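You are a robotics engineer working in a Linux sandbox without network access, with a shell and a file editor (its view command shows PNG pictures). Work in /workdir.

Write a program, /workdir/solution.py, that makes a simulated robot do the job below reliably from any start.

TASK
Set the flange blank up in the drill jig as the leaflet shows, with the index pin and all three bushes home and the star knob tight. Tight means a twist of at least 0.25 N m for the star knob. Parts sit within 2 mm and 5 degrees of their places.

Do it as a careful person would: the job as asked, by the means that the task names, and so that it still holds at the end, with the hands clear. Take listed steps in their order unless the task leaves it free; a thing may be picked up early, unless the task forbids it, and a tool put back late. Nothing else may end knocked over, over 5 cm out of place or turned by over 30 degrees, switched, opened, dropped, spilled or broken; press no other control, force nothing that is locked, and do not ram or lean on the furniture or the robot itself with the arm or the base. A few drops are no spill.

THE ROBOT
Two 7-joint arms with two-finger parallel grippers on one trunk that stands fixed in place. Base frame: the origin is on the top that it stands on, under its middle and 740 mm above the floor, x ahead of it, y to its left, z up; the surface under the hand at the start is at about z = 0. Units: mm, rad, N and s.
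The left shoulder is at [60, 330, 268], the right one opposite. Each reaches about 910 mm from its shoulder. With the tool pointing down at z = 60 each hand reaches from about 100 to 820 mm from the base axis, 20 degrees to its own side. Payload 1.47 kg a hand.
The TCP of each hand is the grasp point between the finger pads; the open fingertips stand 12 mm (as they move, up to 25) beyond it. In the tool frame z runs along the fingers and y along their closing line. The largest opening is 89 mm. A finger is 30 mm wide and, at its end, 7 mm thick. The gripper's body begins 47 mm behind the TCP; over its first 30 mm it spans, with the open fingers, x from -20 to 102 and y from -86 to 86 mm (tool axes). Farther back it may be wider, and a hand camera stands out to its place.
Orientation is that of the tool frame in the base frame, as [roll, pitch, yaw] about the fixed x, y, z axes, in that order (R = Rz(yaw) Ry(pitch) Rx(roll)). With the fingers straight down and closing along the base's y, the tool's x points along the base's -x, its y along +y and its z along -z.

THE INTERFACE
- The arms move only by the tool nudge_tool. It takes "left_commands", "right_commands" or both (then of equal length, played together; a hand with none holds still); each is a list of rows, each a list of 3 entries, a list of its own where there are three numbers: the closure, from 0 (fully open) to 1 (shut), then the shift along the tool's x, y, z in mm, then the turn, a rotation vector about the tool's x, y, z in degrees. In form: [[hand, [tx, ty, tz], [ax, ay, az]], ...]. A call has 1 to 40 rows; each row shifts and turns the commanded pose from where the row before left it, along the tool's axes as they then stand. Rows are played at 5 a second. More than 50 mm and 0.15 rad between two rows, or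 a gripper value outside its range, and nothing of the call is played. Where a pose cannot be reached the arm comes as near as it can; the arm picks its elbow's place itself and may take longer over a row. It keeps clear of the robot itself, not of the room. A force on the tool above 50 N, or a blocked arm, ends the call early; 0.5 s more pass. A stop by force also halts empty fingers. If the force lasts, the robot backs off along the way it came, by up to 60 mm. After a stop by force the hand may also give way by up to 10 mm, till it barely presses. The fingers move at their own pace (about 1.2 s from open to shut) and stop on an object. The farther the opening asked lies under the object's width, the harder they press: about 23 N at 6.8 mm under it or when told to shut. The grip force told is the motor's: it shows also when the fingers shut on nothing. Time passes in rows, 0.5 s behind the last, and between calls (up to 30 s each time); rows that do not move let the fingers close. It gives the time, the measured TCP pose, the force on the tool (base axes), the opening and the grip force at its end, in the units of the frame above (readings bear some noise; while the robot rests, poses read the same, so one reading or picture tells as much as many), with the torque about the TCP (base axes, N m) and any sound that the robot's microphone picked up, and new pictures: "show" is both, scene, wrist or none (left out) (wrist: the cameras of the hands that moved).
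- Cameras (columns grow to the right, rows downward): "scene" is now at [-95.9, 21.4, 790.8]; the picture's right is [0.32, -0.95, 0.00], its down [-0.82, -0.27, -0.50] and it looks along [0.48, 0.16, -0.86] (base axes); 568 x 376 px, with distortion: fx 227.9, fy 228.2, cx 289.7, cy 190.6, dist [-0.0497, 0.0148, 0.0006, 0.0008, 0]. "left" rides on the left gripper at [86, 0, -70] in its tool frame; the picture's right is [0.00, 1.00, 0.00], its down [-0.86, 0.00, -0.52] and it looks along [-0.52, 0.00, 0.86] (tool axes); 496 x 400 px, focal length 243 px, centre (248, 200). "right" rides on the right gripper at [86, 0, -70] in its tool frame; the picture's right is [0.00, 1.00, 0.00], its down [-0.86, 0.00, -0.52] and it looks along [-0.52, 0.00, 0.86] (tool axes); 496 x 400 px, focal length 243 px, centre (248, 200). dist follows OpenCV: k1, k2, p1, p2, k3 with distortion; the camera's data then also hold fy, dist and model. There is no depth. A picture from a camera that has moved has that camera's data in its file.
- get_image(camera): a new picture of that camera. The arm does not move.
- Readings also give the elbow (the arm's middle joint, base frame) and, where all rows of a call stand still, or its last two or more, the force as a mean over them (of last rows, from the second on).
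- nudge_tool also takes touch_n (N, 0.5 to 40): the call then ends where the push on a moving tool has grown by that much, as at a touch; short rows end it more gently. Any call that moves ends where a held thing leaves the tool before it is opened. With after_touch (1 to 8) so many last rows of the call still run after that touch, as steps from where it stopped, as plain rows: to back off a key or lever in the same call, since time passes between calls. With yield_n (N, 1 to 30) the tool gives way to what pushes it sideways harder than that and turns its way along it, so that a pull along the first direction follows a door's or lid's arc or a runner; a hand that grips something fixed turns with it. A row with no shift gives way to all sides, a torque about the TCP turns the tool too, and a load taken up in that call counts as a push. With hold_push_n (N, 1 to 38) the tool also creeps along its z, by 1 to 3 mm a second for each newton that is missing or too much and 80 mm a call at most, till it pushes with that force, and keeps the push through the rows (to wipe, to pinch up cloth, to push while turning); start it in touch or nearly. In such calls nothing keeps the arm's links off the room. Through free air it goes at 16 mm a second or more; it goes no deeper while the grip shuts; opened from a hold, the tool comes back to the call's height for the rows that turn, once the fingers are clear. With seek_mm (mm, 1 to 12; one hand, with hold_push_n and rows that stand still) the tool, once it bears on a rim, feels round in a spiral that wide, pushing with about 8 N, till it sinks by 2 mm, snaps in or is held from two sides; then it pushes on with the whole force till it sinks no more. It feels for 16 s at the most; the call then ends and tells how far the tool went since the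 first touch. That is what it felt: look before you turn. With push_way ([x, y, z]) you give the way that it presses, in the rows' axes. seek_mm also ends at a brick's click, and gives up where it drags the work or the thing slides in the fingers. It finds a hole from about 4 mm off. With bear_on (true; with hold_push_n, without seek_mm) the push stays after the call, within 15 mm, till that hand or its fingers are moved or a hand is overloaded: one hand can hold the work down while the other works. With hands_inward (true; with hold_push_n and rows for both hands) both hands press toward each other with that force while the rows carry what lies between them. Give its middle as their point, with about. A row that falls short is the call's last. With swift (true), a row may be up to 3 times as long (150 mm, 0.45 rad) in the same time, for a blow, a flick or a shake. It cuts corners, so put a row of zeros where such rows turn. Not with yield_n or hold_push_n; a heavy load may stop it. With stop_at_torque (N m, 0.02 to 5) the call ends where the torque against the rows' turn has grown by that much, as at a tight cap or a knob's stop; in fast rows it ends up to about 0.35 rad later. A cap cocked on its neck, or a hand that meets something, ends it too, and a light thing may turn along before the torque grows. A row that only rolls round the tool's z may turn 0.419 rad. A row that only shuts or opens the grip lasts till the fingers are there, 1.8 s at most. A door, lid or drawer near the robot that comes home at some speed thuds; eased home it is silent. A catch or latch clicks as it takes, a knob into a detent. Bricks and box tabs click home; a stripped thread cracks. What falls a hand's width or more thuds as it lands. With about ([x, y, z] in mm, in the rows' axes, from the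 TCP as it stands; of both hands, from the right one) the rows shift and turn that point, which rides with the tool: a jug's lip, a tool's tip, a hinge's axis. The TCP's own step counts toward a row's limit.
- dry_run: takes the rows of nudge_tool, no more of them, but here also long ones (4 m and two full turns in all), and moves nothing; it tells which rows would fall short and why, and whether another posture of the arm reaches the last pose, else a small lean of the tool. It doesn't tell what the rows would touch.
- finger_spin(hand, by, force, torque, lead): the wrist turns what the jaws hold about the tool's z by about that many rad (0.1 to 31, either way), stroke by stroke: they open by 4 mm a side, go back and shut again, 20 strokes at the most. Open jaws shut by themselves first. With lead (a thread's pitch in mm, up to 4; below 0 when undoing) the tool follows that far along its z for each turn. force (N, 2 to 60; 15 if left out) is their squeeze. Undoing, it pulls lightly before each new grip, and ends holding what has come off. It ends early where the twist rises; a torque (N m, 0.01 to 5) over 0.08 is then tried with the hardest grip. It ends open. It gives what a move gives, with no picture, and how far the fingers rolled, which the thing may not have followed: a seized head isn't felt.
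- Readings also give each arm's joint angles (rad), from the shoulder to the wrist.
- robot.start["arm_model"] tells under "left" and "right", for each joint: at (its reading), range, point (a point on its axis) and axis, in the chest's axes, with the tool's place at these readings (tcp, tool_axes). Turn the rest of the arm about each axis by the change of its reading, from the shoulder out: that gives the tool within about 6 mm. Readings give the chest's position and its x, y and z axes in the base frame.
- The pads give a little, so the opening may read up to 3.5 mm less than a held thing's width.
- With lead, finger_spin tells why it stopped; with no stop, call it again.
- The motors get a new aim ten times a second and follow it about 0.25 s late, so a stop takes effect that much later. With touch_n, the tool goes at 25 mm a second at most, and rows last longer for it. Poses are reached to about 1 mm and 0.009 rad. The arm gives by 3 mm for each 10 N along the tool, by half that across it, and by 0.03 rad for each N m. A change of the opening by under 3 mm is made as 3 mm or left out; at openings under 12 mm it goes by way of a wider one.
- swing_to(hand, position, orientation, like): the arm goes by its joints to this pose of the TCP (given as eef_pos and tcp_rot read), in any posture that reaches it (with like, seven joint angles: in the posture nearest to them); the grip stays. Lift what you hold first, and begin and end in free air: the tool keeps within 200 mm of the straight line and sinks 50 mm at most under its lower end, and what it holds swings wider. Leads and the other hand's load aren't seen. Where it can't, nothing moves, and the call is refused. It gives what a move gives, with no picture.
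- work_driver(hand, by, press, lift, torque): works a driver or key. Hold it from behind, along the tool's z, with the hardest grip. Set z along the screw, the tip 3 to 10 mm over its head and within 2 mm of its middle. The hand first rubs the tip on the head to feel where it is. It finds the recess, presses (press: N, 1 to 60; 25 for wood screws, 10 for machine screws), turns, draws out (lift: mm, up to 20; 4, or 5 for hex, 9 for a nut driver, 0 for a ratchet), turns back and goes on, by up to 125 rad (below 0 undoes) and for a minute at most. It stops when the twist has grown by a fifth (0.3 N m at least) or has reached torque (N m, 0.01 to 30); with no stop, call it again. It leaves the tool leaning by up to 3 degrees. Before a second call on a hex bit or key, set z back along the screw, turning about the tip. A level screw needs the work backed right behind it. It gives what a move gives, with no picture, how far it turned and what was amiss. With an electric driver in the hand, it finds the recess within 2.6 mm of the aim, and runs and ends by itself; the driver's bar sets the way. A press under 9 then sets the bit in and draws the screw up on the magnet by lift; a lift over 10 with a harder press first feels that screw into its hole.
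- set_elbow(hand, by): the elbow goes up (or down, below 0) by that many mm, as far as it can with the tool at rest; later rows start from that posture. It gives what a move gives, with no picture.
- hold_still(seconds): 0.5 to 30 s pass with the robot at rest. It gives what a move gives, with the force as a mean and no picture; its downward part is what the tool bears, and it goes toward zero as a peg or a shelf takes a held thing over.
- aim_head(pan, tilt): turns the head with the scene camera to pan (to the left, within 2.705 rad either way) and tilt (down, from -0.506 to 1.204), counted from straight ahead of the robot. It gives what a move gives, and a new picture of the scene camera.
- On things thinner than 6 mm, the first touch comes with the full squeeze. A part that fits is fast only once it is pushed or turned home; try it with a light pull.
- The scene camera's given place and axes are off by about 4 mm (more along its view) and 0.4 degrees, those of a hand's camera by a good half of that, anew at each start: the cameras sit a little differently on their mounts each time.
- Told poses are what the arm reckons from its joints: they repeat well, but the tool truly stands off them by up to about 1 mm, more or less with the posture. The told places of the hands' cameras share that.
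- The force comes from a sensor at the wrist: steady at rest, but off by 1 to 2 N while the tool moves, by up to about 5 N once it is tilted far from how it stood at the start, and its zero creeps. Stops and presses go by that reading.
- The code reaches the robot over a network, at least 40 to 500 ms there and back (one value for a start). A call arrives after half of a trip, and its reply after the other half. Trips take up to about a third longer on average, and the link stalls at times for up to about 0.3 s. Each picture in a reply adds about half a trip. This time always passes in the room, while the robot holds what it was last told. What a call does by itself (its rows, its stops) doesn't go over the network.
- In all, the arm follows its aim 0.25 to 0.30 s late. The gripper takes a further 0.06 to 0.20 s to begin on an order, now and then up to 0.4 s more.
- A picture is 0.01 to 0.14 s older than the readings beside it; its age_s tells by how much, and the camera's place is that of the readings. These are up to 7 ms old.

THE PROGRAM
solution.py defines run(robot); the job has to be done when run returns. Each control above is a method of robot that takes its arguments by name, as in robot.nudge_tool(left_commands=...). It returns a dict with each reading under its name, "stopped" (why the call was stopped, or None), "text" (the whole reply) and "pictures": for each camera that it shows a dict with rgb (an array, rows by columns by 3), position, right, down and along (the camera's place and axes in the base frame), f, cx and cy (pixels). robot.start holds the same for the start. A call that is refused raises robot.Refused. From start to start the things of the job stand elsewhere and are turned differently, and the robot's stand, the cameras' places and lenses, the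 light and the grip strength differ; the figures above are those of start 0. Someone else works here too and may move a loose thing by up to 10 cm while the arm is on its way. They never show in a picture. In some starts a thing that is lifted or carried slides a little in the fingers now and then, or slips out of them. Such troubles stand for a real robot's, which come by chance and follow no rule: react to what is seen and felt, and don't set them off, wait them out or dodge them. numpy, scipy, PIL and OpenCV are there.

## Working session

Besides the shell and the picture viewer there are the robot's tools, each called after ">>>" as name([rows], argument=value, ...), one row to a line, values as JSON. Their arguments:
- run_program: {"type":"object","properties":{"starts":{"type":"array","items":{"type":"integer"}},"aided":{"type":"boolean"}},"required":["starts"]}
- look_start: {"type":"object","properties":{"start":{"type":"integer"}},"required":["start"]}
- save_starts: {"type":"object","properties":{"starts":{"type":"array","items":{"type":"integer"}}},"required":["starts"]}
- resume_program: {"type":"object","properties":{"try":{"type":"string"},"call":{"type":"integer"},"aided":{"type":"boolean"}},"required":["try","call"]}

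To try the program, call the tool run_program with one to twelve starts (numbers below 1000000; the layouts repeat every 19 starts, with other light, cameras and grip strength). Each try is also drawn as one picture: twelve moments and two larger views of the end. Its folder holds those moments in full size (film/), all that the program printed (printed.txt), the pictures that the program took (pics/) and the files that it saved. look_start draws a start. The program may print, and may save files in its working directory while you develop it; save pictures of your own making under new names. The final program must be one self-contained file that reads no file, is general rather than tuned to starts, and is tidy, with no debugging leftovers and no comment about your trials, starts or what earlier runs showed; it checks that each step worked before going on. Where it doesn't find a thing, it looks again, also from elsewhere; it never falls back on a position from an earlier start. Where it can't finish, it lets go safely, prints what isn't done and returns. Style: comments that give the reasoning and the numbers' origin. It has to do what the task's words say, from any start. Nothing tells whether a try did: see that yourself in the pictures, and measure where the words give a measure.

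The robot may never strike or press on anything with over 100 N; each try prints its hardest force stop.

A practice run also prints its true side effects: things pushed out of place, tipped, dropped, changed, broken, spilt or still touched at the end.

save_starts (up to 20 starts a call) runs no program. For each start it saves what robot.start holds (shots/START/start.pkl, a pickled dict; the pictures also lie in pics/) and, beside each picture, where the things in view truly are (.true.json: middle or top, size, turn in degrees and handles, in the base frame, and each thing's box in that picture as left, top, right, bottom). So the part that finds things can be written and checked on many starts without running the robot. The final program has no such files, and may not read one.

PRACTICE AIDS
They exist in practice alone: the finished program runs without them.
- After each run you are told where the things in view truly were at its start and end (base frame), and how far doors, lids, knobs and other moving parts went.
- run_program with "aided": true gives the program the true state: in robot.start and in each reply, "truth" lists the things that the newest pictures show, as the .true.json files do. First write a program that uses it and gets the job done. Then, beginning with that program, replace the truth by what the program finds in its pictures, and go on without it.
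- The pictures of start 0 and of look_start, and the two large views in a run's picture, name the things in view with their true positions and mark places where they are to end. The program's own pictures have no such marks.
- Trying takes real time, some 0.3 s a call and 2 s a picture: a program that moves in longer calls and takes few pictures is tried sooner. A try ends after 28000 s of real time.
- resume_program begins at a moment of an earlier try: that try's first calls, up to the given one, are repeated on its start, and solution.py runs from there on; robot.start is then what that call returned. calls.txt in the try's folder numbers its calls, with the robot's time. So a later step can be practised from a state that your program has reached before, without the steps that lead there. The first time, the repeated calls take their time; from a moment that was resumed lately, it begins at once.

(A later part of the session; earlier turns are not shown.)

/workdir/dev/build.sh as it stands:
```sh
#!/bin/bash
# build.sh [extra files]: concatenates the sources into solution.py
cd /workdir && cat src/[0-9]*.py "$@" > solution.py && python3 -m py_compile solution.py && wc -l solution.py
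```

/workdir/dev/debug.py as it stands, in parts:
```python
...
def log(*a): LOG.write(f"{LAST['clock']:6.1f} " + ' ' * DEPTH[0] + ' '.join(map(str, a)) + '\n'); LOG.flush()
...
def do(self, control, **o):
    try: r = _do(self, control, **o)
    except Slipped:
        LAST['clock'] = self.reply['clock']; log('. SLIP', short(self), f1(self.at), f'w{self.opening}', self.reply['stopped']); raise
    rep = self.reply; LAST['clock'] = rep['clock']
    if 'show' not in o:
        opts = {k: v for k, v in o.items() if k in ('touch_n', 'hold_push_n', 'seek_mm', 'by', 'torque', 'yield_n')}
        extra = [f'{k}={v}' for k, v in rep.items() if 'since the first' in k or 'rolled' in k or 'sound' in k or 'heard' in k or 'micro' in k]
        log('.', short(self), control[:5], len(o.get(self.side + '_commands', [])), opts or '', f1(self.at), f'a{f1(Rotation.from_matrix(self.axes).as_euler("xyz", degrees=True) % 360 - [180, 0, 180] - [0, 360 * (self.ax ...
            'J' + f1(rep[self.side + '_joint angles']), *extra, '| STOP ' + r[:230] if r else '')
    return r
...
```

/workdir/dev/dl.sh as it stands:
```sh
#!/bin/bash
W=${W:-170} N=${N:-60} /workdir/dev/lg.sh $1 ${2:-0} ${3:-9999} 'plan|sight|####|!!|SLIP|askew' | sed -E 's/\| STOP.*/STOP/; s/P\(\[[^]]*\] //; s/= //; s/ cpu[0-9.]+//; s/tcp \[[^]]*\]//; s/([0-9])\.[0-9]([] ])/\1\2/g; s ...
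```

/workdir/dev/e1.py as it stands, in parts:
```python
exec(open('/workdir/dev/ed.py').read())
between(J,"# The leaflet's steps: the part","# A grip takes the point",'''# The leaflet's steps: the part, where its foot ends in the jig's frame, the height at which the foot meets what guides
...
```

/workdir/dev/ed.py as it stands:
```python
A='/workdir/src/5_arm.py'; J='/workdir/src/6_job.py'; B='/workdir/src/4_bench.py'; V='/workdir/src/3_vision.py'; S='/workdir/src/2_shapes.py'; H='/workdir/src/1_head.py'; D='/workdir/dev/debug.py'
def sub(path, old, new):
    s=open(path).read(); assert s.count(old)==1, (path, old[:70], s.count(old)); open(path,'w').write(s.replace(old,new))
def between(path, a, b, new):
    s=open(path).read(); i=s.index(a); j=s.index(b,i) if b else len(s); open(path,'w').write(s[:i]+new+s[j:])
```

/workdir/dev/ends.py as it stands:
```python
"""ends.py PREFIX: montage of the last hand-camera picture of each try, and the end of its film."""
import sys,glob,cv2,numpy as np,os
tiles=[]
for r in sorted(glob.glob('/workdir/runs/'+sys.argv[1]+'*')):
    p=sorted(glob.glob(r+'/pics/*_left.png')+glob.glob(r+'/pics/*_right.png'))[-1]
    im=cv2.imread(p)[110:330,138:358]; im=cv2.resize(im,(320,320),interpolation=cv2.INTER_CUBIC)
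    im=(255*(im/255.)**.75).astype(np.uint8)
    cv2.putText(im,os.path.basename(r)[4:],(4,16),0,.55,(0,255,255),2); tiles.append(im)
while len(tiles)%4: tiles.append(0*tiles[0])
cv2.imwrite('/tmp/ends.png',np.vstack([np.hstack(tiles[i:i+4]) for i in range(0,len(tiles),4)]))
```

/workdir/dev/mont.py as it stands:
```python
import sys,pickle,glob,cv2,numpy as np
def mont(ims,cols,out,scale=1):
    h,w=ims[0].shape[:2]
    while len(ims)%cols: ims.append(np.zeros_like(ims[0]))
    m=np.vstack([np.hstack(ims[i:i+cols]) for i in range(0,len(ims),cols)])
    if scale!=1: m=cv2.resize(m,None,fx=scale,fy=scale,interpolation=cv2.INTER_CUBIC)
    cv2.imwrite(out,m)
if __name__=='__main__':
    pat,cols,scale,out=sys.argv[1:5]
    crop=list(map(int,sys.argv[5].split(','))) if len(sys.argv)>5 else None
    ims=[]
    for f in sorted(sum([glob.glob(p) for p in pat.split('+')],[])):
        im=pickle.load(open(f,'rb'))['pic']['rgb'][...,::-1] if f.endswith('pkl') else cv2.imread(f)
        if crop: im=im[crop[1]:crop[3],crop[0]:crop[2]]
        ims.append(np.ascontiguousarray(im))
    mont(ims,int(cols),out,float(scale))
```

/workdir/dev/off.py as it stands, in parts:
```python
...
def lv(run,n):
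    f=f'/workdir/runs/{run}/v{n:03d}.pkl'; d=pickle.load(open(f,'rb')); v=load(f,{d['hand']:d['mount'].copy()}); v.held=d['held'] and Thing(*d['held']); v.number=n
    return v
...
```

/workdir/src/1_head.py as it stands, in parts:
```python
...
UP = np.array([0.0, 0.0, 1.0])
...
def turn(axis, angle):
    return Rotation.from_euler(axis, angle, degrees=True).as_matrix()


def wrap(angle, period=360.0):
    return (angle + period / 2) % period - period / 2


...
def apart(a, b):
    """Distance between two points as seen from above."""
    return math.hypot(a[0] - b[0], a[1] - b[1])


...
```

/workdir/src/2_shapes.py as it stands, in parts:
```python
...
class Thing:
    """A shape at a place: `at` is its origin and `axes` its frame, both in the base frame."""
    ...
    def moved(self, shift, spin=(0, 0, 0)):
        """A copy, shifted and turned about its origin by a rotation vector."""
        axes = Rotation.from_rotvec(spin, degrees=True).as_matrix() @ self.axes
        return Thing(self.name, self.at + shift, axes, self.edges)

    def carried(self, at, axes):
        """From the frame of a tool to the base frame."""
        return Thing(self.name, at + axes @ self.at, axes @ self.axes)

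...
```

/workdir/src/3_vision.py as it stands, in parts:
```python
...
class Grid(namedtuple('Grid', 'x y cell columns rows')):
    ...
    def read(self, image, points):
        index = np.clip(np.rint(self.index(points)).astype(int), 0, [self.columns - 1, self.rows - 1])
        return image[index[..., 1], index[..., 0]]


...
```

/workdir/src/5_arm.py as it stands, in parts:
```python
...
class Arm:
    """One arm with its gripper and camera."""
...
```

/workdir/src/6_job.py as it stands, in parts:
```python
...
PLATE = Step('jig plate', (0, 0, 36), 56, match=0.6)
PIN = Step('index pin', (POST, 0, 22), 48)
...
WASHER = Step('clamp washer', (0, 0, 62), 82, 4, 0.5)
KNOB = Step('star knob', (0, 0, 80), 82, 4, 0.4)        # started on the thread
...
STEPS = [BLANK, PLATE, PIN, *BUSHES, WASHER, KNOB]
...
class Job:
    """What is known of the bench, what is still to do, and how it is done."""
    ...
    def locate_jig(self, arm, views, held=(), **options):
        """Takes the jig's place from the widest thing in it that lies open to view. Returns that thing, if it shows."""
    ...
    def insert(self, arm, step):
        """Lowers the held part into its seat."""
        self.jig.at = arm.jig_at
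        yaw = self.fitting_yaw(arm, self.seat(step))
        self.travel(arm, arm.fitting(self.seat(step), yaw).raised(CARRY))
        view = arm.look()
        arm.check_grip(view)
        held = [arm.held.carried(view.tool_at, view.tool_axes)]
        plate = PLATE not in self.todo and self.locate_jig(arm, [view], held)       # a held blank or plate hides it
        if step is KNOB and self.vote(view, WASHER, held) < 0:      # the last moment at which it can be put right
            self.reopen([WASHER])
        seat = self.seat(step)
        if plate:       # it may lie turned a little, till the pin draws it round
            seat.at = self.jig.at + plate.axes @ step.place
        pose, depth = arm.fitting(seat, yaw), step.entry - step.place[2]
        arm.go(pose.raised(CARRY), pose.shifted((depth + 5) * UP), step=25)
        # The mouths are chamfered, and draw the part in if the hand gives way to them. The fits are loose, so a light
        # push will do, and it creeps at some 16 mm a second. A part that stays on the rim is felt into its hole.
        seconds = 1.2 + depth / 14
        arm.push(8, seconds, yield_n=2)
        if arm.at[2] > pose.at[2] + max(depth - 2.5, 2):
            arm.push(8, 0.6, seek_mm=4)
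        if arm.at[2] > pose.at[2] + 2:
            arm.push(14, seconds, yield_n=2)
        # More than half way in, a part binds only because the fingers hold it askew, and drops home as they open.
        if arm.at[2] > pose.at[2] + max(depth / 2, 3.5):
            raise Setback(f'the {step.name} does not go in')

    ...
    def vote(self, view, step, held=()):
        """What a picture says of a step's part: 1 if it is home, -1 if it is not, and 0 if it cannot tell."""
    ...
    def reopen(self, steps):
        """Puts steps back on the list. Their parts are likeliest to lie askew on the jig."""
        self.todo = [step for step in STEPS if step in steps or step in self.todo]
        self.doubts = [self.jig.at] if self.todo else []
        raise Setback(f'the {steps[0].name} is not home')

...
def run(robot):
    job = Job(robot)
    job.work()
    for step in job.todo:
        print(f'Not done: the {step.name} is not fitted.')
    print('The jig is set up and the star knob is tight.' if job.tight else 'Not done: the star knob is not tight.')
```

>>> run_program(starts=[212,213,214,215,216,217,218,219,220,221,222,223])

```text
start 212: the program ran to its end; ended at 616 s after 266 calls; force stops 0; side effects: none; picture: runs/032_start212/film.png
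truly, at the start (base frame, mm): flange blank middle [244.0, 172.0, 15.0], turned 121.0 degrees; jig plate middle [392.0, 365.0, 13.0], turned 111.0 degrees; drill bush middle [311.0, -47.0, 12.0], turned -56.0 degrees; drill bush middle [285.0, -109.0, 12.0], turned 124.0 degrees; drill bush middle [479.0, 44.0, 12.0], turned 148.0 degrees; index pin middle [414.0, -83.0, 22.0], turned -179.0 degrees; clamp washer middle [260.0, -168.0, 5.0], turned -107.0 degrees; star knob middle [561.0, -253.0, 14.0], turned 21.0 degrees; flange jig leaflet middle [670.0, 52.0, 133.0], turned -92.0 degrees; bush block middle [460.0, -220.0, 11.0], turned -90.0 degrees
truly, at the end (base frame, mm): flange blank middle [390.0, 50.0, 41.0], turned 120.0 degrees; jig plate middle [390.0, 33.0, 49.0], turned -90.0 degrees; drill bush middle [356.0, 31.0, 48.0], turned 40.0 degrees; drill bush middle [424.0, 30.0, 48.0], turned -85.0 degrees; drill bush middle [390.0, 89.0, 48.0], turned -122.0 degrees; index pin middle [390.0, -24.0, 44.0], turned -157.0 degrees; clamp washer middle [390.0, 51.0, 66.0], turned -91.0 degrees; star knob middle [390.0, 50.0, 85.0], turned -169.0 degrees
Setback: the flange blank does not stand as it did.
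Setback: the drill bush does not stand as it did.
The jig is set up and the star knob is tight.
clock 616.2

start 213: the program ran to its end; ended at 533 s after 238 calls; force stops 0; side effects: none; picture: runs/032_start213/film.png
truly, at the start (base frame, mm): flange blank middle [228.0, 294.0, 15.0], turned -88.0 degrees; jig plate middle [292.0, 522.0, 13.0], turned -155.0 degrees; drill bush middle [131.0, 110.0, 12.0], turned -163.0 degrees; drill bush middle [432.0, 152.0, 12.0], turned 168.0 degrees; drill bush middle [429.0, -233.0, 12.0], turned 74.0 degrees; index pin middle [171.0, -103.0, 22.0], turned 2.0 degrees; clamp washer middle [417.0, 44.0, 5.0], turned -12.0 degrees; star knob middle [112.0, -18.0, 14.0], turned -62.0 degrees; flange jig leaflet middle [576.0, 130.0, 133.0], turned -89.0 degrees; bush block middle [360.0, -120.0, 11.0], turned -90.0 degrees; sealed tin middle [600.0, -380.0, 35.0], turned -102.0 degrees
truly, at the end (base frame, mm): jig plate middle [290.0, 134.0, 49.0], turned -90.0 degrees; drill bush middle [256.0, 131.0, 48.0], turned 167.0 degrees; drill bush middle [324.0, 131.0, 48.0], turned -39.0 degrees; drill bush middle [290.0, 189.0, 48.0], turned -165.0 degrees; index pin middle [290.0, 76.0, 44.0], turned 32.0 degrees; clamp washer middle [291.0, 150.0, 66.0], turned -10.0 degrees; star knob middle [290.0, 150.0, 85.0], turned -18.0 degrees; chip brush middle [588.0, 625.0, 6.0], turned -72.0 degrees
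Setback: the jig plate does not stand as it did.
The jig is set up and the star knob is tight.
clock 532.6

start 214: the program ran to its end; ended at 533 s after 240 calls; force stops 0; side effects: none; picture: runs/032_start214/film.png
truly, at the start (base frame, mm): flange blank middle [192.0, 288.0, 15.0], turned -46.0 degrees; jig plate middle [465.0, 530.0, 13.0], turned 118.0 degrees; drill bush middle [308.0, -43.0, 12.0], turned 53.0 degrees; drill bush middle [145.0, 174.0, 12.0], turned 76.0 degrees; drill bush middle [257.0, 2.0, 12.0], turned 23.0 degrees; index pin middle [210.0, 12.0, 22.0], turned 90.0 degrees; clamp washer middle [305.0, 65.0, 5.0], turned -24.0 degrees; star knob middle [319.0, -210.0, 14.0], turned 12.0 degrees; flange jig leaflet middle [593.0, 130.0, 133.0], turned -98.0 degrees; bush block middle [410.0, -70.0, 11.0], turned -90.0 degrees
truly, at the end (base frame, mm): jig plate middle [340.0, 184.0, 49.0], turned -90.0 degrees; drill bush middle [340.0, 239.0, 48.0], turned 113.0 degrees; drill bush middle [306.0, 181.0, 48.0], turned 23.0 degrees; drill bush middle [374.0, 181.0, 48.0], turned -53.0 degrees; index pin middle [340.0, 126.0, 44.0], turned 118.0 degrees; clamp washer middle [340.0, 200.0, 66.0], turned -8.0 degrees; star knob middle [340.0, 200.0, 85.0], turned 142.0 degrees
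Setback: the jig plate does not stand as it did.
The jig is set up and the star knob is tight.
clock 532.6

start 215: the program ran to its end; ended at 513 s after 208 calls; force stops 0; side effects: none; picture: runs/032_start215/film.png
truly, at the start (base frame, mm): flange blank middle [212.0, 231.0, 15.0], turned 19.0 degrees; jig plate middle [409.0, 77.0, 13.0], turned -34.0 degrees; drill bush middle [489.0, -70.0, 12.0], turned -23.0 degrees; drill bush middle [276.0, -173.0, 12.0], turned 51.0 degrees; drill bush middle [531.0, -198.0, 12.0], turned -104.0 degrees; index pin middle [364.0, -203.0, 22.0], turned 67.0 degrees; clamp washer middle [243.0, 29.0, 5.0], turned -45.0 degrees; star knob middle [133.0, -236.0, 14.0], turned 169.0 degrees; bush block middle [460.0, -320.0, 11.0], turned -90.0 degrees; flange jig leaflet middle [669.0, -17.0, 133.0], turned -87.0 degrees
truly, at the end (base frame, mm): flange blank middle [390.0, -50.0, 41.0], turned 12.0 degrees; jig plate middle [390.0, -67.0, 49.0], turned -90.0 degrees; drill bush middle [390.0, -11.0, 48.0], turned -114.0 degrees; drill bush middle [356.0, -70.0, 48.0], turned 171.0 degrees; index pin middle [390.0, -124.0, 44.0], turned 80.0 degrees; clamp washer middle [389.0, -50.0, 66.0], turned -74.0 degrees
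The jig is set up and the star knob is tight.
clock 512.8

start 216: the program ran to its end; ended at 622 s after 260 calls; force stops 0; side effects: none; picture: runs/032_start216/film.png
truly, at the start (base frame, mm): flange blank middle [195.0, 187.0, 15.0], turned -134.0 degrees; jig plate middle [403.0, 257.0, 13.0], turned 70.0 degrees; drill bush middle [501.0, -159.0, 12.0], turned -74.0 degrees; drill bush middle [471.0, -308.0, 12.0], turned 58.0 degrees; index pin middle [334.0, -79.0, 22.0], turned 155.0 degrees; clamp washer middle [445.0, 52.0, 5.0], turned 26.0 degrees; bush block middle [410.0, -220.0, 11.0], turned -90.0 degrees; flange jig leaflet middle [611.0, 113.0, 133.0], turned -89.0 degrees
truly, at the end (base frame, mm): jig plate middle [340.0, 34.0, 49.0], turned -90.0 degrees; drill bush middle [374.0, 30.0, 48.0], turned 2.0 degrees; drill bush middle [340.0, 89.0, 48.0], turned 163.0 degrees; drill bush middle [306.0, 31.0, 48.0], turned -54.0 degrees; index pin middle [340.0, -24.0, 44.0], turned 139.0 degrees; clamp washer middle [341.0, 50.0, 66.0], turned 11.0 degrees; star knob middle [340.0, 50.0, 85.0], turned -144.0 degrees
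Setback: the index pin is not home.
The jig is set up and the star knob is tight.
clock 621.8

start 217: the program ran to its end; ended at 570 s after 269 calls; force stops 0; side effects: none; picture: runs/032_start217/film.png
truly, at the start (base frame, mm): flange blank middle [437.0, 318.0, 15.0], turned 34.0 degrees; jig plate middle [261.0, 502.0, 13.0], turned 178.0 degrees; drill bush middle [418.0, 142.0, 12.0], turned -143.0 degrees; drill bush middle [195.0, -107.0, 12.0], turned -167.0 degrees; drill bush middle [187.0, 204.0, 12.0], turned 60.0 degrees; index pin middle [498.0, 162.0, 22.0], turned -46.0 degrees; clamp washer middle [332.0, -159.0, 5.0], turned 99.0 degrees; star knob middle [288.0, -76.0, 14.0], turned 153.0 degrees; bush block middle [410.0, -70.0, 11.0], turned -90.0 degrees; flange jig leaflet middle [629.0, 200.0, 133.0], turned -90.0 degrees
truly, at the end (base frame, mm): flange blank middle [340.0, 200.0, 41.0], turned 3.0 degrees; jig plate middle [340.0, 184.0, 49.0], turned -90.0 degrees; drill bush middle [374.0, 180.0, 48.0], turned -155.0 degrees; drill bush middle [340.0, 239.0, 48.0], turned 132.0 degrees; drill bush middle [306.0, 181.0, 48.0], turned 104.0 degrees; index pin middle [340.0, 126.0, 44.0], turned -17.0 degrees; clamp washer middle [341.0, 201.0, 66.0], turned 137.0 degrees; star knob middle [340.0, 200.0, 85.0], turned 142.0 degrees
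Setback: the drill bush does not stand as it did.
Setback: the clamp washer does not stand as it did.
The jig is set up and the star knob is tight.
clock 570.2

start 218: the program ran to its end; ended at 600 s after 264 calls; force stops 0; side effects: none; picture: runs/032_start218/film.png
truly, at the start (base frame, mm): flange blank middle [118.0, 189.0, 15.0], turned 175.0 degrees; jig plate middle [378.0, 471.0, 13.0], turned -43.0 degrees; drill bush middle [271.0, 21.0, 12.0], turned 178.0 degrees; drill bush middle [111.0, 97.0, 12.0], turned 20.0 degrees; drill bush middle [525.0, -173.0, 12.0], turned 110.0 degrees; index pin middle [296.0, -189.0, 22.0], turned 157.0 degrees; clamp washer middle [395.0, 67.0, 5.0], turned 50.0 degrees; star knob middle [253.0, -37.0, 14.0], turned 142.0 degrees; flange jig leaflet middle [569.0, 126.0, 133.0], turned -90.0 degrees; bush block middle [360.0, -120.0, 11.0], turned -90.0 degrees
truly, at the end (base frame, mm): jig plate middle [290.0, 134.0, 49.0], turned -90.0 degrees; drill bush middle [290.0, 189.0, 48.0], turned -3.0 degrees; drill bush middle [323.0, 131.0, 48.0], turned -85.0 degrees; drill bush middle [256.0, 131.0, 48.0], turned 23.0 degrees; index pin middle [290.0, 76.0, 44.0], turned -177.0 degrees; clamp washer middle [291.0, 150.0, 67.0], turned 50.0 degrees; star knob middle [290.0, 150.0, 85.0], turned -12.0 degrees; chip brush middle [588.0, 625.0, 6.0], turned -72.0 degrees
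Setback: the drill bush does not stand as it did.
The jig is set up and the star knob is tight.
clock 599.5

start 219: the program ran to its end; ended at 530 s after 210 calls; force stops 0; side effects: none; picture: runs/032_start219/film.png
truly, at the start (base frame, mm): flange blank middle [131.0, 95.0, 15.0], turned -140.0 degrees; jig plate middle [229.0, 407.0, 13.0], turned 120.0 degrees; drill bush middle [379.0, 57.0, 12.0], turned -128.0 degrees; drill bush middle [266.0, -205.0, 12.0], turned -52.0 degrees; drill bush middle [292.0, -61.0, 12.0], turned -47.0 degrees; index pin middle [285.0, -162.0, 22.0], turned 60.0 degrees; clamp washer middle [368.0, 234.0, 5.0], turned 152.0 degrees; star knob middle [90.0, -204.0, 14.0], turned 147.0 degrees; flange jig leaflet middle [581.0, 41.0, 133.0], turned -89.0 degrees; bush block middle [360.0, -170.0, 11.0], turned -90.0 degrees
truly, at the end (base frame, mm): jig plate middle [290.0, 83.0, 49.0], turned -90.0 degrees; drill bush middle [256.0, 80.0, 48.0], turned 82.0 degrees; drill bush middle [290.0, 139.0, 48.0], turned -53.0 degrees; drill bush middle [324.0, 80.0, 48.0], turned -52.0 degrees; index pin middle [290.0, 26.0, 44.0], turned 72.0 degrees; clamp washer middle [290.0, 99.0, 66.0], turned 122.0 degrees; star knob middle [290.0, 100.0, 85.0], turned -98.0 degrees; chip brush middle [588.0, 575.0, 6.0], turned -72.0 degrees
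The jig is set up and the star knob is tight.
clock 530.3

start 220: the program ran to its end; ended at 466 s after 200 calls; force stops 0; side effects: none; picture: runs/032_start220/film.png
truly, at the start (base frame, mm): flange blank middle [274.0, 479.0, 15.0], turned -41.0 degrees; jig plate middle [433.0, 437.0, 13.0], turned -90.0 degrees; drill bush middle [494.0, -90.0, 12.0], turned -36.0 degrees; drill bush middle [482.0, 108.0, 12.0], turned 27.0 degrees; drill bush middle [211.0, 140.0, 12.0], turned -107.0 degrees; index pin middle [270.0, 1.0, 31.0], turned 145.0 degrees; clamp washer middle [267.0, 10.0, 5.0], turned -71.0 degrees; star knob middle [247.0, 281.0, 14.0], turned -111.0 degrees; bush block middle [410.0, -70.0, 11.0], turned -90.0 degrees; flange jig leaflet middle [622.0, 210.0, 133.0], turned -91.0 degrees; chip brush middle [638.0, 675.0, 6.0], turned -72.0 degrees
truly, at the end (base frame, mm): jig plate middle [340.0, 183.0, 49.0], turned -90.0 degrees; drill bush middle [339.0, 239.0, 48.0], turned 69.0 degrees; drill bush middle [306.0, 180.0, 48.0], turned 57.0 degrees; drill bush middle [374.0, 181.0, 48.0], turned 118.0 degrees; index pin middle [340.0, 126.0, 44.0], turned 164.0 degrees; clamp washer middle [341.0, 200.0, 67.0], turned -41.0 degrees; star knob middle [340.0, 200.0, 85.0], turned 180.0 degrees
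The jig is set up and the star knob is tight.
clock 465.6

start 221: the program ran to its end; ended at 540 s after 223 calls; force stops 0; side effects: none; picture: runs/032_start221/film.png
truly, at the start (base frame, mm): flange blank middle [298.0, 191.0, 15.0], turned 10.0 degrees; jig plate middle [456.0, 239.0, 13.0], turned 90.0 degrees; drill bush middle [311.0, -136.0, 12.0], turned 9.0 degrees; drill bush middle [479.0, -408.0, 12.0], turned 73.0 degrees; drill bush middle [373.0, -193.0, 12.0], turned 151.0 degrees; index pin middle [325.0, -237.0, 22.0], turned -147.0 degrees; clamp washer middle [290.0, -27.0, 5.0], turned -37.0 degrees; star knob middle [484.0, -42.0, 14.0], turned -162.0 degrees; bush block middle [460.0, -220.0, 11.0], turned -90.0 degrees; flange jig leaflet middle [679.0, 50.0, 133.0], turned -90.0 degrees
truly, at the end (base frame, mm): flange blank middle [390.0, 50.0, 41.0], turned -7.0 degrees; jig plate middle [390.0, 34.0, 49.0], turned -90.0 degrees; drill bush middle [423.0, 31.0, 48.0], turned -97.0 degrees; drill bush middle [356.0, 31.0, 48.0], turned -74.0 degrees; index pin middle [390.0, -24.0, 44.0], turned -132.0 degrees; clamp washer middle [390.0, 51.0, 66.0], turned -38.0 degrees; star knob middle [390.0, 50.0, 85.0], turned -170.0 degrees
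Setback: the flange blank slipped out of the fingers.
The jig is set up and the star knob is tight.
clock 540.1

start 222: the program ran to its end; ended at 526 s after 208 calls; force stops 0; side effects: none; picture: runs/032_start222/film.png
truly, at the start (base frame, mm): flange blank middle [256.0, 339.0, 15.0], turned 97.0 degrees; jig plate middle [457.0, 280.0, 13.0], turned 117.0 degrees; drill bush middle [549.0, 129.0, 12.0], turned -56.0 degrees; drill bush middle [254.0, 71.0, 12.0], turned -101.0 degrees; drill bush middle [350.0, -231.0, 12.0], turned 155.0 degrees; index pin middle [174.0, -35.0, 22.0], turned 19.0 degrees; clamp washer middle [197.0, -336.0, 5.0], turned 108.0 degrees; star knob middle [633.0, -273.0, 14.0], turned 22.0 degrees; bush block middle [460.0, -220.0, 11.0], turned -90.0 degrees; flange jig leaflet middle [682.0, 25.0, 133.0], turned -91.0 degrees
truly, at the end (base frame, mm): flange blank middle [390.0, 50.0, 41.0], turned 58.0 degrees; jig plate middle [390.0, 33.0, 49.0], turned -90.0 degrees; drill bush middle [389.0, 89.0, 48.0], turned -160.0 degrees; drill bush middle [356.0, 30.0, 48.0], turned -7.0 degrees; drill bush middle [424.0, 31.0, 48.0], turned 142.0 degrees; index pin middle [390.0, -24.0, 44.0], turned 61.0 degrees; clamp washer middle [390.0, 50.0, 66.0], turned 140.0 degrees; star knob middle [390.0, 50.0, 85.0], turned -169.0 degrees
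The jig is set up and the star knob is tight.
clock 526.1

start 223: the program ran to its end; ended at 645 s after 226 calls; force stops 0; side effects: none; picture: runs/032_start223/film.png
truly, at the start (base frame, mm): flange blank middle [191.0, 328.0, 15.0], turned -95.0 degrees; jig plate middle [440.0, 420.0, 13.0], turned -117.0 degrees; drill bush middle [654.0, -295.0, 12.0], turned -53.0 degrees; drill bush middle [331.0, 144.0, 12.0], turned -101.0 degrees; drill bush middle [179.0, -65.0, 12.0], turned -84.0 degrees; index pin middle [588.0, -378.0, 22.0], turned -120.0 degrees; clamp washer middle [343.0, -233.0, 5.0], turned 92.0 degrees; star knob middle [484.0, 45.0, 14.0], turned -12.0 degrees; bush block middle [460.0, -220.0, 11.0], turned -90.0 degrees; flange jig leaflet middle [664.0, 42.0, 133.0], turned -91.0 degrees
truly, at the end (base frame, mm): flange blank middle [390.0, 50.0, 41.0], turned -158.0 degrees; jig plate middle [390.0, 34.0, 49.0], turned -90.0 degrees; drill bush middle [424.0, 31.0, 48.0], turned 127.0 degrees; drill bush middle [356.0, 30.0, 48.0], turned -68.0 degrees; drill bush middle [389.0, 89.0, 48.0], turned -55.0 degrees; index pin middle [390.0, -24.0, 44.0], turned -74.0 degrees; clamp washer middle [390.0, 50.0, 67.0], turned 123.0 degrees; star knob middle [390.0, 50.0, 85.0], turned -49.0 degrees
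The jig is set up and the star knob is tight.
clock 644.4
```

```bash
cd /workdir && python3 dev/ends.py 032; grep -c CRASH runs/032*/log.txt | grep -v ':0'; grep -B28 -A22 '!! check' runs/032_start216/log.txt | sed -E 's/ J\[[^]]*\]//; s/\| STOP.*/STOP/; s/ +/ /g' | grep -v 'nudge [0-9]* \[' | cut -c1-170; echo; grep finge runs/032_start223/log.txt | sed -E 's/ J\[[^]]*\]//' | cut -c1-220
```

```text
 142.0 . L nudge 6 {'touch_n': 6} [333.9 -78.7 53.5] w39.3 F[-0.1 -0.2 0.3] 
 143.5 = fetch L 
 143.5 > insert L pin
 145.2 . SLIP L [340.4 -22.9 149.3] w0.0 stopped in row 5 (left hand): the held thing left the tool; the commanded pose is now the measured one
 145.2 !! insert the index pin slipped out of the fingers
 148.4 . look v25 L P([340.3 -22.1 194.9] y45 p-0)
 148.4 fit (v25) <plate [341.1 49.9 36.0] y-92.2 t0.0 m0.99> moved [0.1 -0.3 0.0]
 148.4 = vote -1 <pin [339.9 -23.0 28.0] y-90.1 t0.0 m0.23>off[-1.1 1.1 6.0] 
 151.7 . look v26 L P([311.4 52.4 150.5] y-5 p-0)
 151.7 fit (v26) <plate [340.9 50.2 36.0] y-92.1 t0.0 m0.96> moved [0.2 0.3 0.0]
 151.7 = vote -1 <pin [340.8 -23.8 42.5] y-90.1 t0.0 m0.24>off[0.0 0.1 20.5] 
 156.2 . look v27 L P([337.7 20.3 150.4] y85 p0)
 156.2 fit (v27) <plate [341.1 49.5 36.0] y-92.3 t0.0 m0.99> moved [0.7 -0.3 -0.0]
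 156.2 = vote -1 <pin [339.6 -24.4 38.1] y-90.1 t0.0 m0.15>off[-1.5 0.1 16.1] 
 160.7 . look v28 L P([371.1 47.2 150.3] y175 p-0)
 160.7 fit (v28) <plate [341.4 50.3 36.0] y-92.3 t0.0 m0.98> moved [0.2 -0.8 0.0]
 160.7 = vote -1 <pin [341.1 -26.2 26.1] y-90.1 t0.0 m0.19>off[-0.2 -2.5 4.1] 
 165.2 . look v29 L P([343.3 79.5 150.1] y-95 p0)
 165.2 fit (v29) <plate [341.3 50.4 36.0] y-92.3 t0.0 m0.99> moved [0.1 -0.1 -0.0]
 165.2 = vote -1 <pin [340.4 -23.5 25.6] y-90.1 t0.0 m0.31>off[-0.9 0.1 3.6] 
 165.2 !! check the index pin is not home
 165.2 > fetch index pin
 165.2 > examine index pin [341.3 50.4 0.0]
 167.3 . look v30 L P([344.1 80.7 149.7] y-95 p0)
 172.0 . look v31 L P([371.7 48.1 150.2] y176 p0)
 176.4 . look v32 L P([338.4 20.3 150.4] y85 p-0)
 180.7 . look v33 L P([311.6 53.1 150.4] y-5 p0)
 180.7 askew (v30 v31 v32 v33) <pin [270.8 50.1 22.6] y-60.0 t88.0 m0.77> mid [281.8 31.1 23.3] lean-60 floor14 
 180.7 = examine <pin [270.8 50.1 22.6] y-60.0 t88.0 m0.77> cpu5.9
 180.7 = plan (L W(w44 p0 r0) P([274.0 26.6 39.7] y-150 p0) 66) 
 194.4 > pick L <pin [270.8 50.1 22.6] y-60.0 t88.0 m0.77> W(w44 p0 r0)
 197.4 . L nudge 7 {'touch_n': 6} [274.3 27.2 39.8] w65.9 F[0.4 0.0 0.2] 
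 199.4 > set_down L
 204.7 . L nudge 4 {'touch_n': 3} [191.4 82.1 23.9] w44.1 F[0.4 0.2 0.6] STOP

 555.0   . R finge 0 {'by': 20, 'torque': 0.5} [390.3 50.3 107.8]  w60.3 F[0.0 0.1 0.1] fingers rolled=18.5 
 629.2   . R finge 0 {'by': 20, 'torque': 0.5} [389.9 50.4 104.7]  w60.3 F[0.0 -0.2 0.1] fingers rolled=14.818 | STOP the twist at the wrist rose to the torque asked for
```

View /tmp/ends.png

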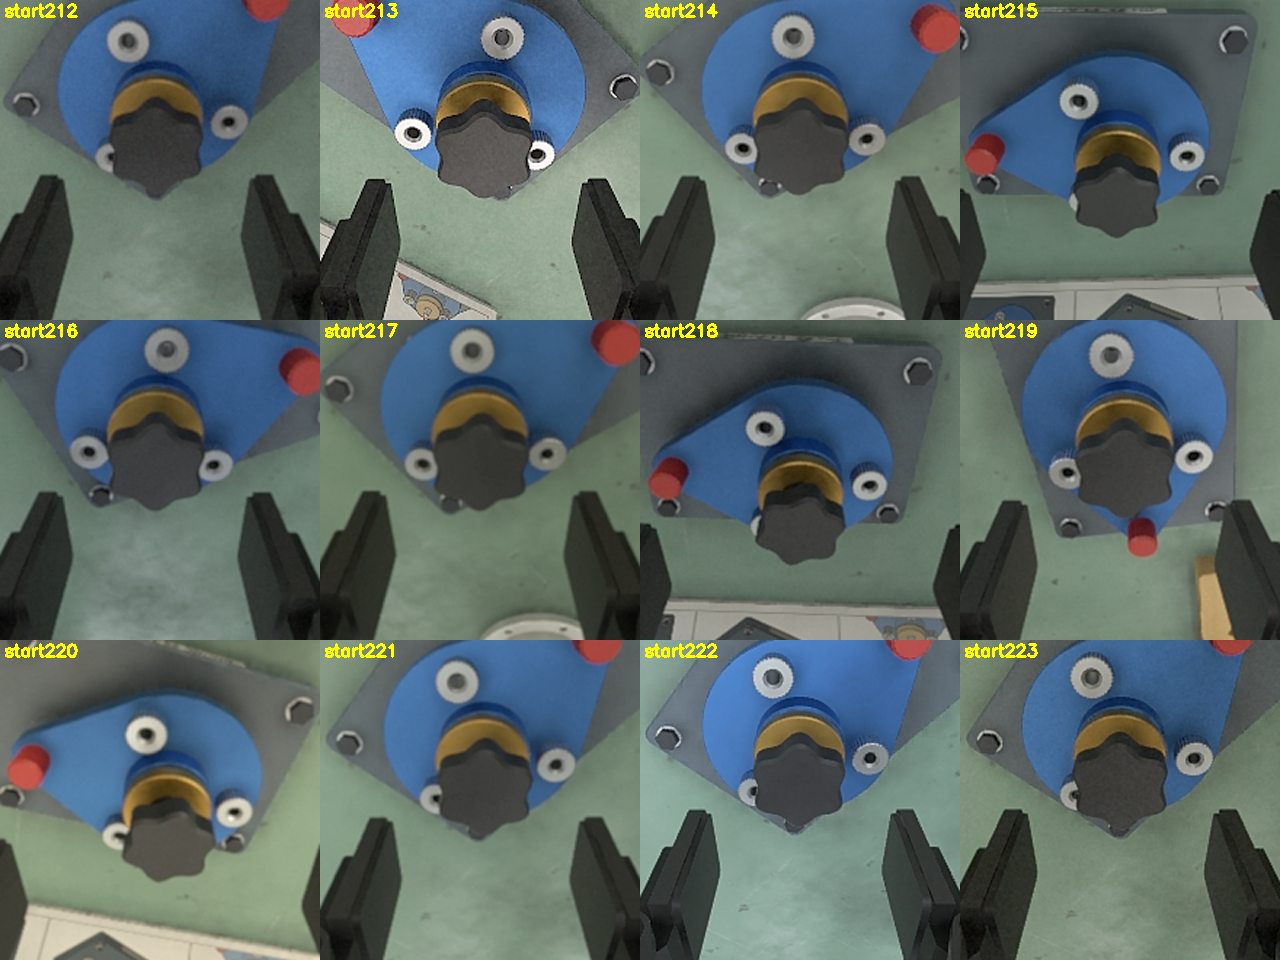

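```bash
cd /workdir && cat dev/t_vote.py | head -50; grep -A6 '> insert  [LR] pin' runs/032_start216/log.txt | sed -E 's/ J\[[^]]*\]//; s/\| STOP.*/STOP/; s/ +/ /g' | cut -c1-150
```

```text
exec(open('/workdir/dev/off.py').read())
import re
from multiprocessing import Pool
cv2.setNumThreads(1)
def one(run):
    out=[]; L=open(f'{run}/log.txt').read(); run=run.split('/')[-1]; cal={}
    for s,x,y,w in re.findall(r'> calibrate +(\w)(?:.|\n)*?= calibrate .*?<jig \[(\S+) (\S+) 0.0\] y(\S+) ?',L): cal[{'L':'left','R':'right'}[s]]=Thing('jig',[float(x),float(y),0],turn('z',float(w)))
    for n in [int(n) for n in re.findall(r'fit \(v(\d+)\) <plate',L)][:40]:
        v=lv(run,n); jig=cal.get(v.hand)
        if not jig or not v.truth: continue
        job=Job.__new__(Job); job.jig=jig.moved(0*UP)
        there=lambda s: any(t['name']==s.name and np.linalg.norm(np.array(t['centre'])-job.seat(s).middle)<4.5 and t['tilt']<10 for t in v.truth)
        job.todo=[s for s in STEPS[2:] if not there(s)]; held=[v.held.carried(v.tool_at,v.tool_axes)] if v.held else []
        kn=there(KNOB_HOME)
        if kn: job.todo=[s for s in job.todo if s is not KNOB]
        job.locate_jig(type('A',(),{})(),[v],held or [job.seat(KNOB_HOME)]*kn)
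        for s in [PLATE]*(PIN in job.todo)+[PIN,*BUSHES,WASHER,KNOB_HOME]:
            if held and not (s is WASHER and held[0].name=='star knob') or s is WASHER and kn: continue
            t=s is PLATE or there(s); r=job.vote(v,s,held); seat=job.seat(s)
            others=[q for q in job.assembly() if q.name!=s.name or apart(q.at,seat.at)>1]+held
            out.append((s.name+'H'*bool(held),t,r,trace_edges(v,seat,1,others)[3],run,n))
    return out
R=sum(Pool(2).map(one,[r for p in sys.argv[1:] for r in sorted(glob.glob('/workdir/runs/'+p))]),[])
for name in sorted({r[0] for r in R}):
    for t in (True,False):
        x=[r for r in R if r[0]==name and r[1]==t]; print(name,t,{k:sum(r[2]==k for r in x) for k in (1,0,-1)},[(r[3],r[4][2:].replace('_start',':'),r[5]) for r in x if r[2]==(-1 if t else 1)][:14])
 143.5 > insert L pin
 145.2 . SLIP L [340.4 -22.9 149.3] w0.0 stopped in row 5 (left hand): the held thing left the tool; the commanded pose is now the measured one
 145.2 !! insert the index pin slipped out of the fingers
 146.4 . L nudge 1 [340.9 -22.9 149.2] w16.0 F[-0.1 0.0 0.2] 
 147.5 . L nudge 2 [340.3 -22.1 195.3] w16.0 F[0.3 -0.5 0.1] 
 148.4 . look v25 L P([340.3 -22.1 194.9] y45 p-0)
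 148.4 fit (v25) <plate [341.1 49.9 36.0] y-92.2 t0.0 m0.99> moved [0.1 -0.3 0.0]
--
 238.9 > insert L pin
 241.8 . L nudge 7 [340.3 -23.6 151.3] w17.6 F[0.4 0.1 -0.1] 
 243.5 . look v38 L P([340.8 -23.8 150.0] y-90 p0)
 243.5 = check_grip <pin [-0.0 1.7 53.7] y74.9 t179.6 m0.00> tcp [340.8 -23.8 150.0] 
 243.5 fit (v38) <plate [341.3 50.2 36.0] y-91.9 t0.0 m0.88> moved [-0.1 0.0 0.0]
 244.9 . L nudge 3 [337.0 -23.8 106.5] w17.6 F[0.2 -0.1 -0.1] 
 248.6 . L nudge 15 {'hold_push_n': 8, 'yield_n': 2} [339.5 -23.0 78.5] a[-0.3 0.0 -90.2] w17.2 F[2.7 -1.1 1.0] 
```

```bash
cd /workdir && cat > dev/t_turn.py <<'E'
exec(open('/workdir/dev/off.py').read())
import re
from multiprocessing import Pool
cv2.setNumThreads(1)
ANG=(0,2,4,-4,7,-7,12,-12,25,-25,60,120,180)
def one(run):
    out=[]; L=open(f'{run}/log.txt').read(); run=run.split('/')[-1]; cal={}
    for s,x,y,w in re.findall(r'> calibrate +(\w)(?:.|\n)*?= calibrate .*?<jig \[(\S+) (\S+) 0.0\] y(\S+) ?',L): cal[{'L':'left','R':'right'}[s]]=Thing('jig',[float(x),float(y),0],turn('z',float(w)))
    for n in [int(n) for n in re.findall(r'look v(\d+)[^\n]*\n[^\n]*check_grip +<pin',L)]:
        v=lv(run,n); jig=cal.get(v.hand)
        if not jig: continue
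        row=[]
        for a in ANG:
            job=Job.__new__(Job); job.jig=jig.moved(0*UP,a*UP); job.todo=STEPS[2:]; held=[v.held.carried(v.tool_at,v.tool_axes)]
            p=job.locate_jig(type('A',(),{})(),[v],held)
            row.append((job.vote(v,PLATE,held), p.match if p else 0, wrap(p.yaw-job.jig.yaw) if p else 0, apart(job.jig.at,jig.at)))
        out.append(row)
    return out
R=np.array(sum(Pool(2).map(one,[r for p in sys.argv[1:] for r in sorted(glob.glob('/workdir/runs/'+p))]),[]))
print(len(R))
for i,a in enumerate(ANG):
    x=R[:,i]; print(a,{k:int((x[:,0]==k).sum()) for k in (1,0,-1)},'match',np.percentile(x[:,1],[0,10,50,90,100]),'yaw',np.percentile(x[:,2],[0,50,100]),'shift',np.percentile(x[:,3],[50,100]))
E
python3 dev/t_turn.py '029*' '03[12]*' '02[78]*'
```

```text
49
0 {1: 49, 0: 0, -1: 0} match [0.75 0.85 0.96 1.   1.  ] yaw [-1.83 -0.07  0.82] shift [0.48 1.19]
2 {1: 39, 0: 0, -1: 10} match [0.75 0.85 0.96 1.   1.  ] yaw [-3.83 -2.07 -1.18] shift [0.48 1.19]
4 {1: 0, 0: 0, -1: 49} match [0.74 0.85 0.96 1.   1.  ] yaw [-5.83 -4.07 -3.18] shift [0.48 1.19]
-4 {1: 1, 0: 0, -1: 48} match [0.75 0.85 0.96 0.99 1.  ] yaw [2.17 3.93 4.82] shift [0.48 1.19]
7 {1: 0, 0: 0, -1: 49} match [0.52 0.56 0.94 1.   1.  ] yaw [-8.23 -6.87 -1.72] shift [0.44 1.19]
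-7 {1: 0, 0: 0, -1: 49} match [0.56 0.79 0.95 0.99 1.  ] yaw [5.17 6.84 7.77] shift [0.46 1.21]
12 {1: 0, 0: 5, -1: 44} match [0.   0.42 0.49 0.55 0.7 ] yaw [-10.8   -2.18   3.66] shift [0.46 1.22]
-12 {1: 0, 0: 3, -1: 46} match [0.   0.42 0.52 0.58 0.62] yaw [-1.44  4.63 11.5 ] shift [0.45 1.23]
25 {1: 1, 0: 9, -1: 39} match [0.   0.   0.49 0.58 0.6 ] yaw [-5.17 -0.04 11.84] shift [0.4  1.22]
-25 {1: 0, 0: 17, -1: 32} match [0.   0.32 0.52 0.57 0.58] yaw [-1.09  1.43  7.14] shift [0.44 1.22]
60 {1: 3, 0: 9, -1: 37} match [0.   0.   0.46 0.6  0.61] yaw [-10.4   -0.11   2.04] shift [0.41 1.21]
120 {1: 36, 0: 11, -1: 2} match [0.   0.57 0.67 0.87 0.94] yaw [-2.57 -0.14  0.78] shift [0.51 1.37]
180 {1: 0, 0: 1, -1: 48} match [0.   0.   0.   0.46 0.5 ] yaw [-13.41   0.    12.85] shift [0.   0.93]
```

```bash
cd /workdir && python3 - <<'E'
exec(open('/workdir/dev/ed.py').read())
sub(J, """        if step is KNOB and self.vote(view, WASHER, held) < 0:      # the last moment at which it can be put right
            self.reopen([WASHER])
""", """        # The plate may have been knocked round since it went on, and the washer off; now they can still be put right.
        if step is PIN and self.vote(view, PLATE, held) < 1:
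            self.reopen([PLATE])
        if step is KNOB and self.vote(view, WASHER, held) < 0:
            self.reopen([WASHER])
""")
sub(J, """        except Slipped:
            if apart(arm.at, self.seat(step).at) > 20 or step is KNOB:
                raise       # right above its seat, though, a part may well have dropped into it
""", """        except Slipped as slip:
            if apart(arm.at, self.seat(step).at) > 20 or step is KNOB:
                raise
            print(f'Setback: {slip} right above its seat.')     # so it may well have dropped into it
""")
E
cat > dev/turn.py <<'E'

# stress: the plate first goes on turned, and passes its check
_fitting, _check, TURNED = Arm.fitting, Job.check, [True]
def fitting(self, seat, yaw):
    if seat.name == 'jig plate' and TURNED[0]:
        seat = seat.moved(0 * UP, (6 if self.robot.start['left_eef_pos'][0] * 10 % 2 < 1 else -16) * UP)
    return _fitting(self, seat, yaw)
def check(self, arm, step):
    if step is PLATE and TURNED[0]:
        TURNED[0] = False; self.todo.remove(PLATE); return
    _check(self, arm, step)
Arm.fitting, Job.check = fitting, check
E
dev/build.sh dev/debug.py dev/turn.py
```

```text
1680 solution.py
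```

>>> run_program(starts=[1,2,6,10], aided=true)

```text
start 1: the program ran to its end; ended at 576 s after 280 calls; force stops 0; side effects: none; picture: runs/033_start1/film.png
truly, at the start (base frame, mm): flange blank middle [208.0, 255.0, 15.0], turned 5.0 degrees; jig plate middle [363.0, 263.0, 13.0], turned -92.0 degrees; drill bush middle [150.0, -119.0, 12.0], turned -6.0 degrees; drill bush middle [462.0, 166.0, 12.0], turned 35.0 degrees; drill bush middle [272.0, -169.0, 12.0], turned 178.0 degrees; index pin middle [464.0, 6.0, 22.0], turned -34.0 degrees; clamp washer middle [179.0, 38.0, 5.0], turned 96.0 degrees; star knob middle [520.0, -222.0, 14.0], turned -19.0 degrees; flange jig leaflet middle [627.0, 102.0, 133.0], turned -91.0 degrees; bush block middle [410.0, -170.0, 11.0], turned -90.0 degrees
truly, at the end (base frame, mm): flange blank middle [340.0, 100.0, 41.0], turned -8.0 degrees; jig plate middle [340.0, 84.0, 49.0], turned -90.0 degrees; drill bush middle [306.0, 81.0, 48.0], turned 66.0 degrees; drill bush middle [340.0, 139.0, 48.0], turned 10.0 degrees; drill bush middle [374.0, 80.0, 48.0], turned 143.0 degrees; index pin middle [340.0, 26.0, 44.0], turned -21.0 degrees; clamp washer middle [339.0, 100.0, 67.0], turned 81.0 degrees; star knob middle [340.0, 100.0, 85.0], turned 140.0 degrees
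Setback: the jig plate does not stand as it did.
Setback: the jig plate is not home.
The jig is set up and the star knob is tight.
clock 576.0

start 2: the program ran to its end; ended at 623 s after 280 calls; force stops 0; side effects: none; picture: runs/033_start2/film.png
truly, at the start (base frame, mm): flange blank middle [483.0, 303.0, 15.0], turned 93.0 degrees; jig plate middle [439.0, 103.0, 13.0], turned -79.0 degrees; drill bush middle [598.0, -333.0, 12.0], turned -132.0 degrees; drill bush middle [466.0, -160.0, 12.0], turned 113.0 degrees; drill bush middle [471.0, -110.0, 12.0], turned 54.0 degrees; index pin middle [213.0, -402.0, 22.0], turned -141.0 degrees; clamp washer middle [330.0, -323.0, 5.0], turned 155.0 degrees; star knob middle [247.0, -145.0, 14.0], turned -83.0 degrees; bush block middle [460.0, -320.0, 11.0], turned -90.0 degrees; flange jig leaflet middle [653.0, -16.0, 133.0], turned -94.0 degrees
truly, at the end (base frame, mm): flange blank middle [390.0, -50.0, 41.0], turned 32.0 degrees; jig plate middle [390.0, -67.0, 49.0], turned -90.0 degrees; drill bush middle [390.0, -11.0, 48.0], turned 169.0 degrees; drill bush middle [356.0, -70.0, 48.0], turned 172.0 degrees; drill bush middle [424.0, -69.0, 48.0], turned -56.0 degrees; index pin middle [390.0, -124.0, 44.0], turned -87.0 degrees; clamp washer middle [391.0, -50.0, 66.0], turned -160.0 degrees; star knob middle [390.0, -50.0, 85.0], turned -118.0 degrees
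Setback: the jig plate is not home.
The jig is set up and the star knob is tight.
clock 623.4

start 6: the program ran to its end; ended at 617 s after 269 calls; force stops 0; side effects: none; picture: runs/033_start6/film.png
truly, at the start (base frame, mm): flange blank middle [212.0, 231.0, 15.0], turned 19.0 degrees; jig plate middle [409.0, 77.0, 13.0], turned -34.0 degrees; drill bush middle [489.0, -70.0, 12.0], turned -23.0 degrees; drill bush middle [276.0, -173.0, 12.0], turned 51.0 degrees; drill bush middle [531.0, -198.0, 12.0], turned -104.0 degrees; index pin middle [364.0, -203.0, 22.0], turned 67.0 degrees; clamp washer middle [243.0, 29.0, 5.0], turned -45.0 degrees; star knob middle [133.0, -236.0, 14.0], turned 169.0 degrees; bush block middle [460.0, -320.0, 11.0], turned -90.0 degrees; flange jig leaflet middle [669.0, -17.0, 133.0], turned -87.0 degrees
truly, at the end (base frame, mm): flange blank middle [390.0, -50.0, 41.0], turned 11.0 degrees; jig plate middle [390.0, -67.0, 49.0], turned -90.0 degrees; drill bush middle [389.0, -11.0, 48.0], turned -114.0 degrees; drill bush middle [356.0, -70.0, 48.0], turned 172.0 degrees; index pin middle [390.0, -124.0, 44.0], turned 74.0 degrees; clamp washer middle [390.0, -50.0, 67.0], turned -74.0 degrees; star knob middle [390.0, -50.0, 85.0], turned -116.0 degrees
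Setback: the jig plate is not home.
The jig is set up and the star knob is tight.
clock 617.3

start 10: the program ran to its end; ended at 248 s after 128 calls; force stops 0; side effects: none; picture: runs/033_start10/film.png
truly, at the start (base frame, mm): flange blank middle [131.0, 95.0, 15.0], turned -140.0 degrees; jig plate middle [229.0, 407.0, 13.0], turned 120.0 degrees; drill bush middle [379.0, 57.0, 12.0], turned -128.0 degrees; clamp washer middle [368.0, 234.0, 5.0], turned 152.0 degrees; flange jig leaflet middle [581.0, 41.0, 133.0], turned -89.0 degrees; bush block middle [360.0, -170.0, 11.0], turned -90.0 degrees; chip brush middle [588.0, 575.0, 6.0], turned -72.0 degrees
truly, at the end (base frame, mm): flange blank middle [290.0, 100.0, 41.0], turned -152.0 degrees; jig plate middle [292.0, 83.0, 49.0], turned -84.0 degrees; drill bush middle [292.0, -61.0, 12.0], turned -47.0 degrees
Setback: the jig plate is not home.
Setback: there is no room to put the jig plate down.
Setback: there is no room to put the jig plate down.
Setback: there is no room to put the jig plate down.
Setback: there is no room to put the jig plate down.
Setback: there is no room to put the jig plate down.
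Setback: there is no room to put the jig plate down.
Setback: there is no room to put the jig plate down.
Setback: there is no room to put the jig plate down.
Setback: there is no room to put the jig plate down.
Setback: there is no room to put the jig plate down.
Setback: there is no room to put the jig plate down.
Setback: there is no room to put the jig plate down.
Setback: there is no room to put the jig plate down.
Setback: there is no room to put the jig plate down.
Setback: there is no room to put the jig plate down.
Setback: there is no room to put the jig plate down.
Setback: there is no room to put the jig plate down.
Setback: there is no room to put the jig plate down.
Setback: there is no room to put the jig plate down.
Setback: there is no room to put the jig plate down.
Setback: there is no room to put the jig plate down.
Not done: the jig plate is not fitted.
Not done: the index pin is not fitted.
Not done: the drill bush is not fitted.
Not done: the drill bush is not fitted.
Not done: the drill bush is not fitted.
Not done: the clamp washer is not fitted.
Not done: the star knob is not fitted.
Not done: the star knob is not tight.
clock 247.9
```

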